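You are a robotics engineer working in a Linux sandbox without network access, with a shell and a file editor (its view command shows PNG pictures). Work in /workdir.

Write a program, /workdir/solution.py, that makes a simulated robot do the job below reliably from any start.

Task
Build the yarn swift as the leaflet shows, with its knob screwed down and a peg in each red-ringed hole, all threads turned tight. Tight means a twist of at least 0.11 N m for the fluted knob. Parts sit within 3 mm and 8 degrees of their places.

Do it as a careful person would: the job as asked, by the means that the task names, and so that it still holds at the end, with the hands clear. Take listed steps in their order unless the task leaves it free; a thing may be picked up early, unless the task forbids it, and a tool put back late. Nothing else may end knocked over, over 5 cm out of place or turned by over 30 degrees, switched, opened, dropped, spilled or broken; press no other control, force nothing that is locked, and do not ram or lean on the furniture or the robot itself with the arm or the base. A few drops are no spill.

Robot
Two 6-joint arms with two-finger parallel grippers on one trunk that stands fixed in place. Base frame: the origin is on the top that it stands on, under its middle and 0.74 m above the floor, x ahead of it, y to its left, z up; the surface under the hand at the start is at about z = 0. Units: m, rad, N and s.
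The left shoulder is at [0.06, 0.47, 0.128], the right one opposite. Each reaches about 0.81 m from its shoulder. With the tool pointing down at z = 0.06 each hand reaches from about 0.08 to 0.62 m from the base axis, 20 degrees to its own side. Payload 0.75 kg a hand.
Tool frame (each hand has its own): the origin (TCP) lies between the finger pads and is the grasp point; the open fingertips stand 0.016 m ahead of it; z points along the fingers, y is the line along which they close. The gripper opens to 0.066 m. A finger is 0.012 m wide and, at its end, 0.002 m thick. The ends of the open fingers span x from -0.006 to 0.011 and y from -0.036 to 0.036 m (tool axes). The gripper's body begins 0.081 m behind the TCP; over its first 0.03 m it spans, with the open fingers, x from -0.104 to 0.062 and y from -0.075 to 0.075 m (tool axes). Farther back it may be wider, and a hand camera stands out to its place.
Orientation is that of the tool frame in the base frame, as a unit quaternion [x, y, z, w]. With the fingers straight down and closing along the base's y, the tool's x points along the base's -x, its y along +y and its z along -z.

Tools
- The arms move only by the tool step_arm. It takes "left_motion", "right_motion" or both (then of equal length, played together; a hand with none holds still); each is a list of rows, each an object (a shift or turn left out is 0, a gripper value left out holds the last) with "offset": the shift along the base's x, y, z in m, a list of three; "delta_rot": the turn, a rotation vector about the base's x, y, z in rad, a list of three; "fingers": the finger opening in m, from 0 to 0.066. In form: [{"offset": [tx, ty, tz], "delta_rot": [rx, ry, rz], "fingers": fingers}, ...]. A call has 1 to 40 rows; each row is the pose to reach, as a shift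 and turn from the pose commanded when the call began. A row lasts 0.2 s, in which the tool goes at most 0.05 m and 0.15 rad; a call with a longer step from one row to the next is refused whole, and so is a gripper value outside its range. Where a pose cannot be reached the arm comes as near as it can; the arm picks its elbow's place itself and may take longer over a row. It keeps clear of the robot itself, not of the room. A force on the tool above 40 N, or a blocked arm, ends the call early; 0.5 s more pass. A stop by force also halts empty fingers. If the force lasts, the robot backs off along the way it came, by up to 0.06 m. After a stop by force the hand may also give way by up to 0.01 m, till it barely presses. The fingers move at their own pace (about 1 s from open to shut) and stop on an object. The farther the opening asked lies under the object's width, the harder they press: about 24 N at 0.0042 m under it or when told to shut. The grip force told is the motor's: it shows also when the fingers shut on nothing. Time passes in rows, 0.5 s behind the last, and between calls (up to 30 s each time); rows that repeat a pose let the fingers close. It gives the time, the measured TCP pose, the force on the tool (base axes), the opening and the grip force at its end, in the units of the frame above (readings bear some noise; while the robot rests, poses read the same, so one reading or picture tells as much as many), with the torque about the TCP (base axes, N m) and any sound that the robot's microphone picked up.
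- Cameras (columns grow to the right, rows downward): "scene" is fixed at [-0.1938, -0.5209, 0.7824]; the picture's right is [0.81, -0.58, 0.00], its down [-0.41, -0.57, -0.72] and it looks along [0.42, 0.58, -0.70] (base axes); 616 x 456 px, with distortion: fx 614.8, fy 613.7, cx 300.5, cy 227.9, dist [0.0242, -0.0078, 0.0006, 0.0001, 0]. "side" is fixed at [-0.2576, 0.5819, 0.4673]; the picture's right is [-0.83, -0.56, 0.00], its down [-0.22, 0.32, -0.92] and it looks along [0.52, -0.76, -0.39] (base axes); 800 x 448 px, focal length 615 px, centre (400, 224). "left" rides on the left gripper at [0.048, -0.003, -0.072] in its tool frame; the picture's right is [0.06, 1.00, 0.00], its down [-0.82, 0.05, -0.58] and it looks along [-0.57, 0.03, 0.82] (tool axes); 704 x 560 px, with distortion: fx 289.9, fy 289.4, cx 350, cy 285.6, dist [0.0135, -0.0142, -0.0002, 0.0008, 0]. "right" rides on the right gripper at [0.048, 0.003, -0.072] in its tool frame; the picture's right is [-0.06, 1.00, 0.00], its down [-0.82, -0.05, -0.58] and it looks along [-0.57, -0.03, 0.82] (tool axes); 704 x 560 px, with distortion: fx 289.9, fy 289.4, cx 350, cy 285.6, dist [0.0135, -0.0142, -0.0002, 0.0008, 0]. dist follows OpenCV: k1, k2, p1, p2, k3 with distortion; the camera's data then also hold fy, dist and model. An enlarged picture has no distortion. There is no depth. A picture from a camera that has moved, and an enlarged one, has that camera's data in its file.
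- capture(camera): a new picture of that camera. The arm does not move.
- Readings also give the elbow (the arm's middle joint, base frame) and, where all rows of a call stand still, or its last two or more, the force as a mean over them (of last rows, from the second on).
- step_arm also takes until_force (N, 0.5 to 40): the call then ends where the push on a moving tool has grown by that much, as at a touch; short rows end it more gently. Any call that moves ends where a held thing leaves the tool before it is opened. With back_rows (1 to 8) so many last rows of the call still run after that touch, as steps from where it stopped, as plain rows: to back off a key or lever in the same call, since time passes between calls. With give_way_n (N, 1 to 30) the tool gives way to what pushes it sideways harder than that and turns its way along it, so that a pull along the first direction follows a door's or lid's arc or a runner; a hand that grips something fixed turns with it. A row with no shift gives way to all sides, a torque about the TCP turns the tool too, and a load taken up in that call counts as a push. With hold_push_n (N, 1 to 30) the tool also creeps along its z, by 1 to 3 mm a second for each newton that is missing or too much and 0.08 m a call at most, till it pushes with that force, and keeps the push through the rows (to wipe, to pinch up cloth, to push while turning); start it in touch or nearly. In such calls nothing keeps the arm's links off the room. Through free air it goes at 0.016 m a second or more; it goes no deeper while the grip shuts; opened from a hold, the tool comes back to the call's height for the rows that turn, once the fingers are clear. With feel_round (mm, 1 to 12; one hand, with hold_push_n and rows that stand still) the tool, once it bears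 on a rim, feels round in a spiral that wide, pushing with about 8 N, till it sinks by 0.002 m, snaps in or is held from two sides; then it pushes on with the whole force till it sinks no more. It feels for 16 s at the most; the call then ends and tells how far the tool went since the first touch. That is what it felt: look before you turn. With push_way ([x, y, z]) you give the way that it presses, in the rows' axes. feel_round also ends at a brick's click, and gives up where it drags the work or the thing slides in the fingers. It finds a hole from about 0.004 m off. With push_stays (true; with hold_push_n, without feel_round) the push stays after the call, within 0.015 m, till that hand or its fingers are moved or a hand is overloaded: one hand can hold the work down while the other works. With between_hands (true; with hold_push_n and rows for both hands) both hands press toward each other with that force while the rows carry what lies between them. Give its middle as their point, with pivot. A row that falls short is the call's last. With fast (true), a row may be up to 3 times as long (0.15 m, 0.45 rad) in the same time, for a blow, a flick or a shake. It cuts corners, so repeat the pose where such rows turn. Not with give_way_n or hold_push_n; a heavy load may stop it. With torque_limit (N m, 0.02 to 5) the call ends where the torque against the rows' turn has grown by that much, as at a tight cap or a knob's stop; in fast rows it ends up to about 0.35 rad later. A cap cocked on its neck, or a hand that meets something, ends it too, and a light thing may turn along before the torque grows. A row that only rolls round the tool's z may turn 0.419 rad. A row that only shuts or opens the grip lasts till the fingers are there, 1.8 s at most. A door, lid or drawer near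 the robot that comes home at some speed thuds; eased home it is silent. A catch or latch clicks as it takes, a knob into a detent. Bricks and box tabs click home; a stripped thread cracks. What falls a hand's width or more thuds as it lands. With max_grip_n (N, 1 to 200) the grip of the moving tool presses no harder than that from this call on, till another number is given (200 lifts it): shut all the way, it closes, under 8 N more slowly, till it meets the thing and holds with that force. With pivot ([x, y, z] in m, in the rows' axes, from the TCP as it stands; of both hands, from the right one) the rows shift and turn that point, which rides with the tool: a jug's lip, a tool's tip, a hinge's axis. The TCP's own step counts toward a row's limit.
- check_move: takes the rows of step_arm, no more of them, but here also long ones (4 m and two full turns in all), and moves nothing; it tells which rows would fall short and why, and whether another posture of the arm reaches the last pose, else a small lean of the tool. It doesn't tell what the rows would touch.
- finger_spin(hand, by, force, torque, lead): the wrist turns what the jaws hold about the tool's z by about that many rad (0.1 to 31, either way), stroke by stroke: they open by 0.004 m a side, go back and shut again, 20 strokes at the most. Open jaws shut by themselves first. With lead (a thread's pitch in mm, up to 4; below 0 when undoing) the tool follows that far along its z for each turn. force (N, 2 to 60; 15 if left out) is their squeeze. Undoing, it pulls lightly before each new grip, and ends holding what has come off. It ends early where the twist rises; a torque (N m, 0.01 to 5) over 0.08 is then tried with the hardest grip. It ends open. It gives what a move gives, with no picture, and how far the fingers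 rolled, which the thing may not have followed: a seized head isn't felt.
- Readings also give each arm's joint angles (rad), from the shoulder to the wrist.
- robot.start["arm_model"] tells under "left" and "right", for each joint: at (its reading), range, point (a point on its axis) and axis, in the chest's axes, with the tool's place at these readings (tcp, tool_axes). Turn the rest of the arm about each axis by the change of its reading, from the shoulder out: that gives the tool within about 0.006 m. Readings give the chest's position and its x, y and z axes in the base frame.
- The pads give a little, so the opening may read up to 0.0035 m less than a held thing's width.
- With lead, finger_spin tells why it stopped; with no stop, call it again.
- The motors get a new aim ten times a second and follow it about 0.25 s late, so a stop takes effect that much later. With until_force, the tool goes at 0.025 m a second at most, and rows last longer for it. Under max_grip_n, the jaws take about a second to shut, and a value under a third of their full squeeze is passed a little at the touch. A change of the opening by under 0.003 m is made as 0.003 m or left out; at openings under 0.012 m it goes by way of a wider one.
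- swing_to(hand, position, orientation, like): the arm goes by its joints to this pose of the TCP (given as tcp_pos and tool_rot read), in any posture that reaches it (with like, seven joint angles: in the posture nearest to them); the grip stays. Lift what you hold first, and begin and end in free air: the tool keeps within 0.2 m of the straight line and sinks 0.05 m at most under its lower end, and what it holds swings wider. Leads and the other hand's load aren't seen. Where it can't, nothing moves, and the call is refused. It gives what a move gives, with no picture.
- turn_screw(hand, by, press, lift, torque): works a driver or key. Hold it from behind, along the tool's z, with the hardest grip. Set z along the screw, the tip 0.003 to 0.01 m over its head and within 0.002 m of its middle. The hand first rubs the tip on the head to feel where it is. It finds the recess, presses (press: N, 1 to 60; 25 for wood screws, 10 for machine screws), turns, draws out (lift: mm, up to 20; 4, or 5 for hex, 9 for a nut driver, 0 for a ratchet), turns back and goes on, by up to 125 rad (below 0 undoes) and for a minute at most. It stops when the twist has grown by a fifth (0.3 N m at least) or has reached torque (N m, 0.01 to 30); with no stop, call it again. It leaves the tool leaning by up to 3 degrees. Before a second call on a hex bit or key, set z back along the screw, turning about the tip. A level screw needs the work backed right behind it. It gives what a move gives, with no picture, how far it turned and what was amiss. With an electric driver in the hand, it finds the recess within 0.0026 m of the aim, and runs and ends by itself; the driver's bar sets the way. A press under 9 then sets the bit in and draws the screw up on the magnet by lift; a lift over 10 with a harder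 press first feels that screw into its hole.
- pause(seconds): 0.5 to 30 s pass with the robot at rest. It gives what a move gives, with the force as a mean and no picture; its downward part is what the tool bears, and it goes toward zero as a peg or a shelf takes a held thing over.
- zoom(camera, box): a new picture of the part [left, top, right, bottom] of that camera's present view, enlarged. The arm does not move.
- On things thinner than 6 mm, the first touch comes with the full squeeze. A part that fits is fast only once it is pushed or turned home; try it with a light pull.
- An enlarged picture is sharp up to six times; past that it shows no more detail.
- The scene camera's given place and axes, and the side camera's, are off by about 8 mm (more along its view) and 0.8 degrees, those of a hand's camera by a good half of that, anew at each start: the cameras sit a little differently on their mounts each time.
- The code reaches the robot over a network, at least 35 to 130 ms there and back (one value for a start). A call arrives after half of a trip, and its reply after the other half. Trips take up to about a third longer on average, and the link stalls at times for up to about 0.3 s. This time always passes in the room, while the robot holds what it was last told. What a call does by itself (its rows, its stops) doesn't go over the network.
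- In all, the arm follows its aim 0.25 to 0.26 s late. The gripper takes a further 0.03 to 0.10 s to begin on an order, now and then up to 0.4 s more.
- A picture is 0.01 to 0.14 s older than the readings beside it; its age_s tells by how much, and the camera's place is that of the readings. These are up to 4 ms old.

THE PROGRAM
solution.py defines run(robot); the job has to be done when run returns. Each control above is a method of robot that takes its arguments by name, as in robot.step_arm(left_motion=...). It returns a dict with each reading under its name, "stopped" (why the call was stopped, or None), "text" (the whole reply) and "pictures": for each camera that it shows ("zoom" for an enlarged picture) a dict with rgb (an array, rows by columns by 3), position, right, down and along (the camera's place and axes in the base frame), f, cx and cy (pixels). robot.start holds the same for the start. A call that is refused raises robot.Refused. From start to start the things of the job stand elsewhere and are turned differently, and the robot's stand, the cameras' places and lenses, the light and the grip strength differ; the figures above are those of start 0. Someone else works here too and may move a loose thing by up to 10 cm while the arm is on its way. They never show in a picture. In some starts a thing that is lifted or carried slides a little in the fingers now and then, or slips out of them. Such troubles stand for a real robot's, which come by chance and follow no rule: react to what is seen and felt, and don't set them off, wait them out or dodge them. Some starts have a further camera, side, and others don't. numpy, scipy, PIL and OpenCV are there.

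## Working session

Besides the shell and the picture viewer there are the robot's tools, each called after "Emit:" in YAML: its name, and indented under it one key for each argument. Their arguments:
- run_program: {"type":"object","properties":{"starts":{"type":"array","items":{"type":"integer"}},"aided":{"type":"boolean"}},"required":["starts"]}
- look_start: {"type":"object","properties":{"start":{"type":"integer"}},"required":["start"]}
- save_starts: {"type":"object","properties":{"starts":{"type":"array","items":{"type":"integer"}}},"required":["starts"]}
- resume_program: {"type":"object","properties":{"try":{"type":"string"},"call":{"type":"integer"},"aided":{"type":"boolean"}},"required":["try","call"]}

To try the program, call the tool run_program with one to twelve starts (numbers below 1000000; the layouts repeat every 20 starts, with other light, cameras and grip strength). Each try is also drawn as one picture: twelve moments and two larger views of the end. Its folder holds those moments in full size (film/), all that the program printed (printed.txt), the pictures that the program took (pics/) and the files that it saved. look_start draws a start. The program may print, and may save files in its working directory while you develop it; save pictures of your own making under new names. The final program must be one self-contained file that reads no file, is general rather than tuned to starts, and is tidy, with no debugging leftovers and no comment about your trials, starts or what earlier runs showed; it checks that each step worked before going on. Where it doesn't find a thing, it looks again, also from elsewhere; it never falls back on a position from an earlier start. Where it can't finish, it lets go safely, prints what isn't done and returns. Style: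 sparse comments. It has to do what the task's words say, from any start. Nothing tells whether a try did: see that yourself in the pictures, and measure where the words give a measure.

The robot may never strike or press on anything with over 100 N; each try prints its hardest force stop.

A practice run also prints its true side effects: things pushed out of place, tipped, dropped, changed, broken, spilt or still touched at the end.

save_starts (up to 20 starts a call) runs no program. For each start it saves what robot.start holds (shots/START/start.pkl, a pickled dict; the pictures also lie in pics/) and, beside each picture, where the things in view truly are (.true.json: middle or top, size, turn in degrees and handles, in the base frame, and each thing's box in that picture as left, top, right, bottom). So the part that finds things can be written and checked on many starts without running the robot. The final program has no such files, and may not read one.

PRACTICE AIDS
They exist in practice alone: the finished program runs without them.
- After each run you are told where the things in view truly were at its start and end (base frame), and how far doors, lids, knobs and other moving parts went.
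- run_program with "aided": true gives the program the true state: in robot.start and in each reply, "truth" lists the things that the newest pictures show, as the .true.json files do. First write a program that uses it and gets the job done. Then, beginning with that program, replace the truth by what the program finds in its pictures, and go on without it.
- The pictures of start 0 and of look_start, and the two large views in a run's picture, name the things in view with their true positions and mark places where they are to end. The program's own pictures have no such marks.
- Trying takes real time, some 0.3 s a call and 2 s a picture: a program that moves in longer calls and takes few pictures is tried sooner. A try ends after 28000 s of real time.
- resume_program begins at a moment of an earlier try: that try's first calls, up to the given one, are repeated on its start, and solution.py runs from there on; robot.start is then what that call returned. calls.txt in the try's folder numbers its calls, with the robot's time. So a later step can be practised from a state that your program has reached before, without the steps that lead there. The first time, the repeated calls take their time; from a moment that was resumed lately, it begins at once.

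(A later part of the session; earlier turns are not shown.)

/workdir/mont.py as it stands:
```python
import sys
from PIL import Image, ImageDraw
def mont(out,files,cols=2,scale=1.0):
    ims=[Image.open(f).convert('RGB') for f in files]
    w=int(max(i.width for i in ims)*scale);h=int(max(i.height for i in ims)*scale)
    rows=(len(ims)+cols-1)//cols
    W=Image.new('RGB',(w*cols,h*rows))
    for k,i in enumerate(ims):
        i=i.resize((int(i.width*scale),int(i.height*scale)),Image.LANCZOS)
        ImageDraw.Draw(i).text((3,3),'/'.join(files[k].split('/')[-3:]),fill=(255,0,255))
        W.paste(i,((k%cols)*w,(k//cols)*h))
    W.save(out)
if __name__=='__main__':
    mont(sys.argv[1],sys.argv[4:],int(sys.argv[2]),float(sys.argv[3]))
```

Emit:
run_program:
  starts: [111,112,114,115,117,118,144,136]

```text
start 111: the program ran to its end; ended at 781 s after 431 calls; force stops 0; side effects: none; picture: runs/033_start111/film.png
truly, at the start (base frame, m): swift base middle [0.35, -0.05, 0.044], turned -90.0 degrees; thick bearing washer middle [0.409, 0.063, 0.013], turned 101.0 degrees; brown swift arm middle [0.249, 0.259, 0.015], turned 94.0 degrees; pale swift arm middle [0.475, -0.05, 0.017], turned -90.0 degrees; skein peg middle [0.395, -0.28, 0.063], turned -90.0 degrees; skein peg middle [0.395, 0.18, 0.063], turned -90.0 degrees; skein peg middle [0.305, -0.28, 0.063], turned -90.0 degrees; skein peg middle [0.305, 0.18, 0.063], turned -90.0 degrees; fluted knob middle [0.468, -0.263, 0.02], turned -67.0 degrees; green felt board middle [0.36, -0.05, 0.013], turned -90.0 degrees; swift leaflet middle [0.632, -0.066, 0.133], turned -90.0 degrees
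truly, at the end (base frame, m): swift base middle [0.35, -0.05, 0.044], turned -90.0 degrees; thick bearing washer middle [0.35, -0.051, 0.047], turned 82.0 degrees; brown swift arm middle [0.35, -0.05, 0.059], turned 104.0 degrees; pale swift arm middle [0.35, -0.05, 0.059], turned -166.0 degrees; skein peg middle [0.38, -0.172, 0.105], turned -75.0 degrees; skein peg middle [0.32, 0.071, 0.105], turned -105.0 degrees; skein peg middle [0.471, -0.021, 0.105], turned -90.0 degrees; skein peg middle [0.228, -0.08, 0.105], turned -120.0 degrees; fluted knob middle [0.35, -0.05, 0.079], turned -23.0 degrees
inject: pass
{pal F0.58 [474, -50, 11]}
washer l c5 t20 @15: 34 21 9 5 0 r0 r0
brown l c4 t10 @48: 28 28 <slid [1, 0, 4] [0, 4, 0] L25> 24 18 16 r-0 r-0
pale r c2 t10 @87: <slid [0, 0, 3] [0, 2, 0] L37> 17 13 8 r-1 r-1
knob r c3 t0 @117: grip [ 0.6 -0. ] 0 10 9 k8.0 k7.2 k6.1 k5.3 k4.1 k3.3 k2.3 ~13 ~17 ~14 ~15 ~14 ~15 ~34
peg r c1 t30 @221: 13 10 10 -0 r0 r1
peg l c1 t20 @250: 14 13 13 13 13 13 9 6 1 r0 r1
peg l c0 t0 @316: 14 13 13 14 13 13 14 12 7 1 r1 r1
peg r c0 t0 @399: 12 10 4 0 r0 r-0
left: 0 calls 432

start 112: the program ran to its end; ended at 1222 s after 544 calls; force stops 0; side effects: none; picture: runs/033_start112/film.png
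truly, at the start (base frame, m): swift base middle [0.367, 0.08, 0.044], turned 90.0 degrees; thick bearing washer middle [0.465, 0.276, 0.013], turned 17.0 degrees; brown swift arm middle [0.18, 0.18, 0.016], turned -69.0 degrees; pale swift arm middle [0.469, 0.052, 0.017], turned -89.0 degrees; skein peg middle [0.393, -0.179, 0.063], turned -89.0 degrees; skein peg middle [0.384, 0.28, 0.063], turned -89.0 degrees; skein peg middle [0.303, -0.181, 0.063], turned -89.0 degrees; skein peg middle [0.294, 0.279, 0.063], turned -89.0 degrees; fluted knob middle [0.411, -0.116, 0.02], turned 8.0 degrees; green felt board middle [0.354, 0.05, 0.013], turned -89.0 degrees; swift leaflet middle [0.63, 0.05, 0.133], turned -90.0 degrees; blue felt board middle [0.45, -0.216, -0.151], turned -90.0 degrees
truly, at the end (base frame, m): swift base middle [0.363, 0.08, 0.044], turned 86.0 degrees; thick bearing washer middle [0.363, 0.08, 0.047], turned 35.0 degrees; brown swift arm middle [0.364, 0.08, 0.059], turned -108.0 degrees; pale swift arm middle [0.364, 0.08, 0.059], turned -17.0 degrees; skein peg middle [0.324, -0.039, 0.105], turned -59.0 degrees; skein peg middle [0.245, 0.117, 0.106], turned -119.0 degrees; skein peg middle [0.497, -0.067, 0.017], turned 125.0 degrees; skein peg middle [0.403, 0.199, 0.105], turned -87.0 degrees; fluted knob middle [0.363, 0.08, 0.079], turned -159.0 degrees; wing nut middle [0.32, -0.481, -0.147], turned -90.0 degrees; wing nut middle [0.378, -0.481, -0.147], turned -90.0 degrees; wing nut middle [0.436, -0.481, -0.147], turned -90.0 degrees; wing nut middle [0.494, -0.481, -0.147], turned -90.0 degrees
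inject: drop('peg',0.45,0); drop('peg',0.4,2)
washer l c4 t0 @14: 35 31 25 10 6 -0 r-0 r-1
brown l c7 t0 @58: 25 19 16 r-0 r-0
pale l c6 t20 @89: 18 16 11 8 r-1 r-0
knob r c2 t10 @122: 11 7 1 1
knob l c4 t0 @144: grip [0.1 0. ] 1 10 9 k7.6 k6.9 k5.9 k5.0 k3.7 k2.6 k1.6 ~13 ~15 ~14 ~18 ~19 ~15 ~19 ~21
peg r c3 t40 @260: DROP z81 ![slipped L67] {peg r0.69 [361, -127, 17]}
peg r c7 t55 @281: ![no free way L71] 11 8 8 7 ![the peg is not where it was left L80] {peg r0.71 [332, -42, 77]}
peg l c7 t60 @334: DROP z126 ![slipped L84] {peg l0.62 [462, -109, 19]}
peg r c0 t10 @351: 12 6 2 2 r0 r-0
peg l c0 t0 @385: 11 6 1 r0 r1
peg l c0 t0 @413: 11 5 1 r-0 r1 ![the peg is out of reach L116] ![the peg is out of reach L116] ![the peg is out of reach L120] ![the peg is out of reach L124] ![the peg is out of reach L128] ![the peg is out of reach L132] ![the peg is out of reach L136] ![the peg is out of reach L140] ![the peg is out of reach L144] ![the peg is out of reach L148] ![Not done: a peg in a red-ringed hole L148]
left: 1 calls 545

start 114: the program ran to its end; ended at 3048 s after 963 calls; force stops 0; side effects: none; picture: runs/033_start114/film.png
truly, at the start (base frame, m): swift base middle [0.35, 0.05, 0.044], turned -90.0 degrees; thick bearing washer middle [0.392, 0.22, 0.013], turned 70.0 degrees; brown swift arm middle [0.223, 0.308, 0.017], turned -82.0 degrees; pale swift arm middle [0.476, 0.004, 0.017], turned -90.0 degrees; skein peg middle [0.395, -0.18, 0.063], turned -90.0 degrees; skein peg middle [0.395, 0.28, 0.063], turned -90.0 degrees; skein peg middle [0.305, -0.18, 0.063], turned -90.0 degrees; skein peg middle [0.305, 0.28, 0.063], turned -90.0 degrees; fluted knob middle [0.39, -0.071, 0.02], turned 40.0 degrees; green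 felt board middle [0.36, 0.05, 0.013], turned -90.0 degrees; swift leaflet middle [0.63, 0.05, 0.133], turned -90.0 degrees
truly, at the end (base frame, m): swift base middle [0.35, 0.05, 0.044], turned -90.0 degrees; thick bearing washer middle [0.349, 0.05, 0.047], turned 141.0 degrees; brown swift arm middle [0.282, 0.138, 0.024], turned -112.0 degrees; pale swift arm middle [0.476, 0.004, 0.017], turned -90.0 degrees; skein peg middle [0.395, -0.18, 0.063], turned -90.0 degrees; skein peg middle [0.395, 0.28, 0.063], turned -90.0 degrees; skein peg middle [0.305, -0.18, 0.063], turned -90.0 degrees; skein peg middle [0.305, 0.28, 0.063], turned -90.0 degrees; fluted knob middle [0.39, -0.071, 0.02], turned 40.0 degrees
350, 53, 51]} {bro r0.32 [349, 53, 51]} {bro l0.40 [348, 54, 51]} {bro l0.32 [351, 55, 51]} {bro r0.30 [350, 53, 51]} {bro r0.35 [350, 52, 51]} ![not found: brown bar L151] {bro r0.32 [350, 53, 51]} {bro F0.35 [349, 53, 51]} {bro l0.31 [351, 52, 51]} {bro l0.43 [349, 53, 51]} {bro l0.35 [349, 53, 51]} {bro l0.38 [350, 54, 51]} {bro r0.33 [349, 53, 51]} {bro r0.31 [349, 53, 51]} {bro l0.32 [347, 54, 51]} {bro l0.44 [348, 53, 51]} {bro l0.36 [350, 53, 51]} {bro r0.31 [349, 54, 51]} {bro l0.38 [350, 53, 51]} {bro r0.34 [350, 51, 51]} ![not found: brown bar L184] {bro F0.31 [349, 54, 51]} {bro l0.32 [346, 55, 51]} {bro l0.30 [350, 52, 51]} {bro l0.43 [349, 53, 51]} {bro l0.31 [349, 55, 51]} {bro r0.31 [349, 54, 51]} {bro l0.39 [348, 55, 51]} {bro l0.31 [352, 55, 51]} {bro r0.31 [350, 53, 51]} {bro l0.32 [346, 54, 51]} {bro l0.31 [351, 52, 51]} {bro l0.40 [349, 53, 51]} {bro l0.31 [349, 55, 51]} {bro l0.38 [350, 53, 51]} {bro r0.34 [350, 53, 51]} ![not found: brown bar L217] {bro r0.34 [350, 53, 51]} {bro F0.32 [349, 54, 51]} {bro l0.31 [351, 54, 51]} {bro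 l0.40 [350, 53, 51]} {bro l0.37 [348, 54, 51]} {bro r0.31 [350, 54, 51]} {bro l0.40 [348, 55, 51]} {bro r0.30 [349, 52, 51]} {bro r0.33 [349, 53, 51]} {bro l0.30 [350, 52, 51]} {bro l0.49 [349, 54, 51]} {bro l0.31 [349, 54, 51]} {bro r0.30 [350, 53, 51]} {bro l0.41 [348, 54, 51]} {bro r0.30 [350, 53, 51]} {bro r0.33 [349, 53, 51]} ![not found: brown bar L250] {bro F0.31 [349, 53, 51]} {peg l0.52 [393, 282, 11]} {bro l0.42 [349, 52, 51]} {bro l0.32 [349, 53, 51]} {bro l0.34 [350, 55, 51]} {bro l0.32 [351, 54, 51]} {bro r0.32 [350, 54, 51]} {bro r0.33 [349, 53, 51]} {bro l0.46 [350, 53, 51]} {bro r0.31 [348, 54, 51]} {bro l0.32 [349, 55, 51]} {bro r0.34 [350, 52, 51]} ![not found: brown bar L283] {bro F0.31 [349, 54, 51]} {bro l0.32 [351, 54, 51]} {bro l0.43 [349, 53, 51]} {bro l0.31 [349, 53, 51]} {bro r0.34 [348, 54, 51]} {bro l0.36 [350, 55, 51]} {bro r0.31 [349, 51, 51]} {bro l0.33 [346, 55, 51]} {bro l0.40 [349, 53, 51]} {bro l0.32 [349, 54, 51]} {bro r0.33 [348, 54, 51]} {bro l0.37 [349, 54, 51]} {bro r0.33 [348, 53, 51]} ![not found: brown bar L316] ![Not done: brown bar on the washer L316] ![Not done: pale bar across the brown one L316] ![Not done: knob on the thread L316] ![Not done: knob turned tight L316] ![Not done: a peg in a red-ringed hole L316] ![Not done: a peg in a red-ringed hole L316] ![Not done: a peg in a red-ringed hole L316] ![Not done: a peg in a red-ringed hole L316]
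left: 8 calls 964

start 115: the program ran to its end; ended at 1220 s after 527 calls; force stops 0; side effects: none; picture: runs/033_start115/film.png
truly, at the start (base frame, m): swift base middle [0.352, 0.122, 0.044], turned -99.0 degrees; thick bearing washer middle [0.453, 0.252, 0.013], turned -26.0 degrees; brown swift arm middle [0.197, 0.166, 0.017], turned 78.0 degrees; pale swift arm middle [0.472, 0.044, 0.017], turned 90.0 degrees; skein peg middle [0.39, -0.128, 0.063], turned -88.0 degrees; skein peg middle [0.375, 0.332, 0.063], turned -88.0 degrees; skein peg middle [0.3, -0.131, 0.063], turned -88.0 degrees; skein peg middle [0.285, 0.329, 0.063], turned -88.0 degrees; fluted knob middle [0.397, -0.054, 0.02], turned -9.0 degrees; green felt board middle [0.348, 0.101, 0.013], turned -88.0 degrees; swift leaflet middle [0.63, 0.05, 0.133], turned -90.0 degrees
truly, at the end (base frame, m): swift base middle [0.321, 0.104, 0.044], turned -106.0 degrees; thick bearing washer middle [0.321, 0.105, 0.047], turned -37.0 degrees; brown swift arm middle [0.321, 0.105, 0.059], turned 58.0 degrees; pale swift arm middle [0.322, 0.105, 0.059], turned 148.0 degrees; skein peg middle [0.255, -0.002, 0.105], turned -61.0 degrees; skein peg middle [0.302, 0.257, 0.061], turned -96.0 degrees; skein peg middle [0.428, 0.038, 0.103], turned -91.0 degrees; skein peg middle [0.387, 0.211, 0.105], turned -105.0 degrees; fluted knob middle [0.321, 0.104, 0.079], turned -172.0 degrees
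inject: drop('peg',0.55,2); drop('washer',0.7,0)
{pal F0.52 [471, 55, 11]}
washer l c4 t0 @14: DROP z95 ![slipped L7] {was l0.69 [368, 161, 33]} draw [-30. -20.   0.]
washer l c70 t0 @44: 33 25 10 5 2 r-0 r-0
brown l c2 t0 @72: ![stopped in row 6 (left hand): the held thing left the tool; the commanded pose is now the measured one L26] {bro l0.49 [188, 171, 8]} {bro F0.70 [189, 172, 11]}
brown l c2 t0 @89: 27 24 18 17 r0 r-0
pale l c1 t10 @116: <slid [2, 0, 9] [1, 0, 0] L42> <slid [1, 0, 3] [0, 3, 0] L43> 17 11 9 r-0 r-0
knob r c2 t0 @147: 15 5 0
knob l c5 t0 @168: grip [ 0.6 -0. ] 1 9 k8.4 k8.7 k6.4 k5.8 k4.3 k3.6 k2.4 ~16 ~16 ~17 ~17 ~14 ~19 ~44
peg r c2 t30 @268: 12 9 3 -1 r-1 r-2
peg r c0 t10 @301: 11 6 -1 r-1 r-1
peg l c0 t0 @326: DROP z95 ![slipped L95] {peg l0.34 [505, 85, 17]} {peg F0.44 [261, 30, 53]} {peg F0.48 [229, -16, 53]} {peg l0.38 [397, 64, 52]} {peg l0.31 [289, 278, 26]} {peg l0.33 [513, 34, 13]} {peg l0.49 [506, 112, 15]} {peg l0.42 [291, 261, 11]} {peg r0.43 [314, 368, 13]} {peg r0.48 [401, 50, 52]} {peg r0.33 [516, -138, 15]} {peg r0.34 [510, -543, 6]} {peg r0.34 [503, -49, 18]} {peg r0.31 [518, -155, 13]} {peg l0.36 [499, 296, 16]} {peg l0.40 [505, 116, 11]} {peg l0.34 [307, 170, 22]} {peg l0.38 [516, 42, 10]} {peg l0.66 [505, 112, 15]}
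peg l c0 t0 @391: 12 11 5 0 r-0 r1 ![the peg is out of reach L127] ![the peg is out of reach L127] ![the peg is out of reach L131] ![the peg is out of reach L135] ![the peg is out of reach L139] ![the peg is out of reach L143] ![the peg is out of reach L147] ![the peg is out of reach L151] ![the peg is out of reach L155] ![the peg is out of reach L159] ![Not done: a peg in a red-ringed hole L159]
left: 1 calls 528

start 117: the program ran to its end; ended at 704 s after 363 calls; force stops 0; side effects: none; picture: runs/033_start117/film.png
truly, at the start (base frame, m): swift base middle [0.296, 0.056, 0.044], turned -90.0 degrees; thick bearing washer middle [0.317, 0.162, 0.013], turned 22.0 degrees; brown swift arm middle [0.137, 0.139, 0.017], turned -74.0 degrees; pale swift arm middle [0.421, 0.057, 0.017], turned -90.0 degrees; skein peg middle [0.343, -0.174, 0.063], turned -90.0 degrees; skein peg middle [0.34, 0.286, 0.063], turned -90.0 degrees; skein peg middle [0.253, -0.174, 0.063], turned -90.0 degrees; skein peg middle [0.25, 0.286, 0.063], turned -90.0 degrees; fluted knob middle [0.297, -0.094, 0.02], turned -90.0 degrees; green felt board middle [0.306, 0.056, 0.013], turned -90.0 degrees; swift leaflet middle [0.582, 0.061, 0.133], turned -90.0 degrees
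truly, at the end (base frame, m): swift base middle [0.296, 0.057, 0.044], turned -90.0 degrees; thick bearing washer middle [0.295, 0.057, 0.047], turned 36.0 degrees; brown swift arm middle [0.296, 0.057, 0.059], turned -119.0 degrees; pale swift arm middle [0.296, 0.057, 0.059], turned -29.0 degrees; skein peg middle [0.405, -0.003, 0.105], turned -76.0 degrees; skein peg middle [0.186, 0.118, 0.105], turned -136.0 degrees; skein peg middle [0.235, -0.052, 0.105], turned -71.0 degrees; skein peg middle [0.358, 0.166, 0.105], turned -90.0 degrees; fluted knob middle [0.296, 0.057, 0.079], turned 38.0 degrees
inject: pass
{was F0.34 [312, -178, 9]}
washer l c4 t0 @17: 33 21 9 4 2 r-0 r-0
brown l c7 t0 @47: 25 20 16 r0 r0
pale l c1 t10 @70: <slid [0, -1, 3] [0, 3, 0] L30> 17 12 8 r-1 r-0 TURN-15
knob r c2 t20 @106: 15 2 -0
knob l c3 t0 @124: <slid [1, 0, 5] [0, 2, 0] L51> grip [2.3 0. ] 2 10 9 k8.6 k7.8 k6.6 k5.6 k4.6 k3.8 k2.6 k1.5 ~19 ~18 ~21 ~15 ~19 ~21 ~22
peg r c1 t20 @233: 13 9 5 1 r1 r0
peg r c0 t0 @274: 11 6 2 -0 r0 r0
peg l c0 t0 @304: 13 11 8 5 1 r0 r0
peg l c0 t0 @335: 11 5 2 0 r-0 r1
left: 0 calls 364

start 118: the program ran to its end; ended at 875 s after 418 calls; force stops 0; side effects: none; picture: runs/033_start118/film.png
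truly, at the start (base frame, m): swift base middle [0.292, 0.053, 0.044], turned -92.0 degrees; thick bearing washer middle [0.298, 0.243, 0.013], turned 38.0 degrees; brown swift arm middle [0.17, 0.032, 0.017], turned 84.0 degrees; pale swift arm middle [0.423, 0.106, 0.017], turned -99.0 degrees; skein peg middle [0.33, -0.178, 0.063], turned -92.0 degrees; skein peg middle [0.343, 0.281, 0.063], turned -92.0 degrees; skein peg middle [0.24, -0.176, 0.063], turned -92.0 degrees; skein peg middle [0.253, 0.284, 0.063], turned -92.0 degrees; fluted knob middle [0.405, -0.161, 0.02], turned 99.0 degrees; green felt board middle [0.302, 0.052, 0.013], turned -92.0 degrees; swift leaflet middle [0.58, 0.05, 0.133], turned -90.0 degrees
truly, at the end (base frame, m): swift base middle [0.292, 0.053, 0.044], turned -92.0 degrees; thick bearing washer middle [0.291, 0.053, 0.047], turned 53.0 degrees; brown swift arm middle [0.292, 0.053, 0.059], turned 90.0 degrees; pale swift arm middle [0.292, 0.053, 0.059], turned -1.0 degrees; skein peg middle [0.291, -0.073, 0.105], turned -75.0 degrees; skein peg middle [0.418, 0.051, 0.103], turned 94.0 degrees; skein peg middle [0.168, 0.055, 0.107], turned -72.0 degrees; skein peg middle [0.293, 0.178, 0.105], turned -89.0 degrees; fluted knob middle [0.292, 0.053, 0.079], turned 89.0 degrees
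inject: drop('peg',0.7,1); drop('knob',0.7,0)
{kno F0.59 [398, -167, 9]}
washer l c5 t10 @14: 34 22 10 5 1 r-0 r1
brown l c2 t0 @44: 24 20 16 r-0 r-0
pale l c2 t10 @74: <slid [1, 0, 3] [0, 2, 0] L31> 17 13 8 r-1 r-1
knob r c1 t10 @101: DROP z92 ![slipped L41] {kno r0.68 [220, -67, 9]} TURN15
knob l c5 t0 @129: grip [-2.9  0.3] 0 9 k8.1 k7.2 k6.0 k5.1 k4.0 k3.0 k2.1 ~15 ~19 ~18 ~21
peg l c1 t20 @220: <slid [1, 0, 4] [0, 0, 0] L62> ![stopped in row 17 (left hand): the held thing left the tool; the commanded pose is now the measured one L62] {peg l0.44 [449, 45, 64]} {peg F0.59 [461, 130, 18]}
peg l c5 t55 @240: DROP z96 ![slipped L67] {peg l0.58 [373, -124, 15]}
peg l c5 t60 @255: 14 15 15 15 13 8 6 1 r-0 r-0
peg r c0 t10 @315: 14 13 9 4 2 1 r1 r0
peg l c0 t0 @355: 13 9 4 -0 r-0 r1
peg r c0 t0 @386: 11 6 2 0 r1 r-1
left: 0 calls 419

start 144: the program ran to its end; ended at 983 s after 493 calls; force stops 0; side effects: none; picture: runs/033_start144/film.png
truly, at the start (base frame, m): swift base middle [0.325, 0.074, 0.044], turned -88.0 degrees; thick bearing washer middle [0.255, 0.188, 0.013], turned 165.0 degrees; brown swift arm middle [0.236, -0.251, 0.008], turned 175.0 degrees; pale swift arm middle [0.242, -0.056, 0.017], turned -3.0 degrees; skein peg middle [0.292, -0.171, 0.063], turned -90.0 degrees; skein peg middle [0.291, 0.289, 0.063], turned -90.0 degrees; skein peg middle [0.202, -0.172, 0.063], turned -90.0 degrees; skein peg middle [0.201, 0.288, 0.063], turned -90.0 degrees; fluted knob middle [0.244, -0.132, 0.02], turned 98.0 degrees
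truly, at the end (base frame, m): swift base middle [0.29, 0.076, 0.044], turned -84.0 degrees; thick bearing washer middle [0.289, 0.076, 0.047], turned 151.0 degrees; brown swift arm middle [0.289, 0.076, 0.059], turned -136.0 degrees; pale swift arm middle [0.289, 0.076, 0.059], turned -47.0 degrees; skein peg middle [0.379, 0.163, 0.105], turned -172.0 degrees; skein peg middle [0.204, 0.168, 0.105], turned -109.0 degrees; skein peg middle [0.374, -0.016, 0.105], turned -77.0 degrees; skein peg middle [0.199, -0.011, 0.105], turned -107.0 degrees; fluted knob middle [0.29, 0.076, 0.079], turned -28.0 degrees
inject: drop('peg',0.35,1); drop('knob',0.45,0); drop('pale',0.55,0)
{kno F0.37 [241, -249, 13]} draw [-40.   0.   0.]
washer l c4 t0 @32: 32 25 9 4 1 r-0 r-1
brown r c4 t0 @60: 14 9 4 -0
brown r c14 t10 @82: 23 20 17 r0 r0 TURN-15
pale l c3 t10 @117: DROP z89 ![slipped L44] {pal l0.69 [243, -59, 9]}
pale l c3 t0 @134: 18 12 9 r9 r-0 r-1
knob r c3 t20 @172: DROP z49 ![slipped L60] {kno r0.55 [230, -94, 9]}
knob r c1 t0 @190: 16 3 -0
knob l c3 t0 @209: grip [1.4 0.2] 1 10 9 k8.5 k7.9 k6.7 k5.7 k4.6 k3.6 k2.5 k1.5 ~14 ~15 ~18 ~14 ~19 ~13 ~22
peg r c0 t10 @330: 12 11 5 1 r1 r-0
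peg r c0 t0 @371: DROP z84 ![slipped L99] {peg r0.67 [291, -133, 18]}
peg l c0 t0 @388: 13 11 5 2 0 r-0 r-0
peg l c0 t0 @418: 12 9 3 0 r-0 r-0 TURN15
peg l c27 t55 @458: 9 3 1 r-0 r-0
left: 0 calls 494

start 136: the program ran to its end; ended at 880 s after 397 calls; force stops 0; side effects: none; picture: runs/033_start136/film.png
truly, at the start (base frame, m): swift base middle [0.361, -0.042, 0.044], turned -74.0 degrees; thick bearing washer middle [0.284, 0.082, 0.013], turned -122.0 degrees; brown swift arm middle [0.133, -0.104, 0.016], turned -73.0 degrees; pale swift arm middle [0.4, 0.269, 0.017], turned 91.0 degrees; skein peg middle [0.344, -0.177, 0.063], turned -89.0 degrees; skein peg middle [0.336, 0.282, 0.063], turned -89.0 degrees; skein peg middle [0.254, -0.179, 0.063], turned -89.0 degrees; skein peg middle [0.246, 0.281, 0.063], turned -89.0 degrees; fluted knob middle [0.421, -0.168, 0.02], turned -57.0 degrees
truly, at the end (base frame, m): swift base middle [0.345, -0.024, 0.044], turned -69.0 degrees; thick bearing washer middle [0.344, -0.024, 0.047], turned -128.0 degrees; brown swift arm middle [0.345, -0.025, 0.059], turned -121.0 degrees; pale swift arm middle [0.345, -0.025, 0.059], turned -30.0 degrees; skein peg middle [0.454, -0.088, 0.103], turned -76.0 degrees; skein peg middle [0.408, 0.082, 0.105], turned 64.0 degrees; skein peg middle [0.28, -0.133, 0.105], turned -105.0 degrees; skein peg middle [0.237, 0.037, 0.107], turned -158.0 degrees; fluted knob middle [0.345, -0.024, 0.079], turned -53.0 degrees
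inject: drop('peg',0.6,0); drop('peg',0.5,3)
{pal F0.50 [404, 274, 8]} {pal F0.59 [405, 274, 9]} draw [-20.  20.   0.]
washer l c5 t10 @28: 33 22 11 6 2 r-0 r-0
brown r c4 t0 @62: 28 26 21 15 r0 r-0
pale l c2 t10 @95: 16 11 8 r-0 r-0
knob r c5 t0 @123: grip [0.6 0.1] 1 9 k8.2 k7.2 k6.3 k5.3 k4.2 k3.3 k2.1 ~12 ~17 ~16 ~17 ~17 ~16 ~18 ~19 ~20 ~40
peg l c1 t20 @230: DROP z82 ![slipped L59] {peg l0.61 [373, 118, 18]}
peg r c0 t10 @248: 12 6 1 r0 r0
peg r c0 t0 @274: 12 5 0 r-0 r-1
peg l c0 t0 @297: DROP z97 ![slipped L83] {peg l0.63 [307, 205, 17]}
peg l c15 t60 @312: 11 6 2 0 r-0 r-0 ![the peg is out of reach L96] ![the peg is out of reach L96] TURN15
peg l c61 t60 @369: 11 5 0 r-1 r-0
left: 0 calls 398
```

```bash
cd /workdir; head -c 600 runs/033_start114/printed.txt; echo; python mont.py /tmp/m.png 3 0.7 runs/033_start114/look02[0-3].jpg runs/033_start115/look096.jpg runs/033_start115/look100.jpg; ls runs/033_start114/*.ck | head -5;  ls runs/033_start115/*.ck | tr '\n' ' '; ls runs/033_start112/*.ck | tr '\n' ' '
```

```text
inject: drop('peg',0.4,0); drop('brown',0.65,0)
{bro F0.45 [247, 285, 8]} {pal F0.43 [247, 285, 8]}
washer l c5 t10 @15: 33 21 9 5 0 r-1 r-1
brown l c3 t0 @47: DROP z139 ![slipped L19] {bro F0.32 [349, 54, 51]} {bro l0.30 [350, 55, 51]} {bro l0.40 [350, 52, 51]} {bro r0.32 [349, 54, 51]} {bro l0.37 [349, 55, 51]} {bro r0.32 [350, 55, 51]} {bro l0.35 [346, 55, 51]} {bro l0.41 [349, 53, 51]} {bro l0.33 [349, 54, 51]} {bro l0.37 [348, 55, 51]} {bro r0.36 [349, 52, 51]} ![not found: brown bar L52] {bro F0.34 [349, 54, 51]} {bro l0.30 [349, 54, 51]} {bro l0.33 [350, 53, 51]} {bro l0.41 [350, 53, 51
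runs/033_start114/c15.ck
runs/033_start114/c161.ck
runs/033_start114/c261.ck
runs/033_start114/c361.ck
runs/033_start114/c461.ck
runs/033_start115/c116.ck runs/033_start115/c14.ck runs/033_start115/c147.ck runs/033_start115/c268.ck runs/033_start115/c27.ck runs/033_start115/c301.ck runs/033_start115/c31.ck runs/033_start115/c326.ck runs/033_start115/c339.ck runs/033_start115/c391.ck runs/033_start115/c420.ck runs/033_start115/c423.ck runs/033_start115/c434.ck runs/033_start115/c447.ck runs/033_start115/c460.ck runs/033_start115/c473.ck runs/033_start115/c486.ck runs/033_start115/c499.ck runs/033_start115/c512.ck runs/033_start115/c525.ck runs/033_start115/c72.ck runs/033_start115/c79.ck runs/033_start115/c89.ck runs/033_start112/c122.ck runs/033_start112/c14.ck runs/033_start112/c260.ck runs/033_start112/c277.ck runs/033_start112/c281.ck runs/033_start112/c293.ck runs/033_start112/c295.ck runs/033_start112/c330.ck runs/033_start112/c334.ck runs/033_start112/c347.ck runs/033_start112/c351.ck runs/033_start112/c385.ck runs/033_start112/c413.ck runs/033_start112/c437.ck runs/033_start112/c440.ck runs/033_start112/c451.ck runs/033_start112/c464.ck runs/033_start112/c477.ck runs/033_start112/c490.ck runs/033_start112/c503.ck runs/033_start112/c516.ck runs/033_start112/c529.ck runs/033_start112/c542.ck runs/033_start112/c58.ck runs/033_start112/c89.ck 
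```

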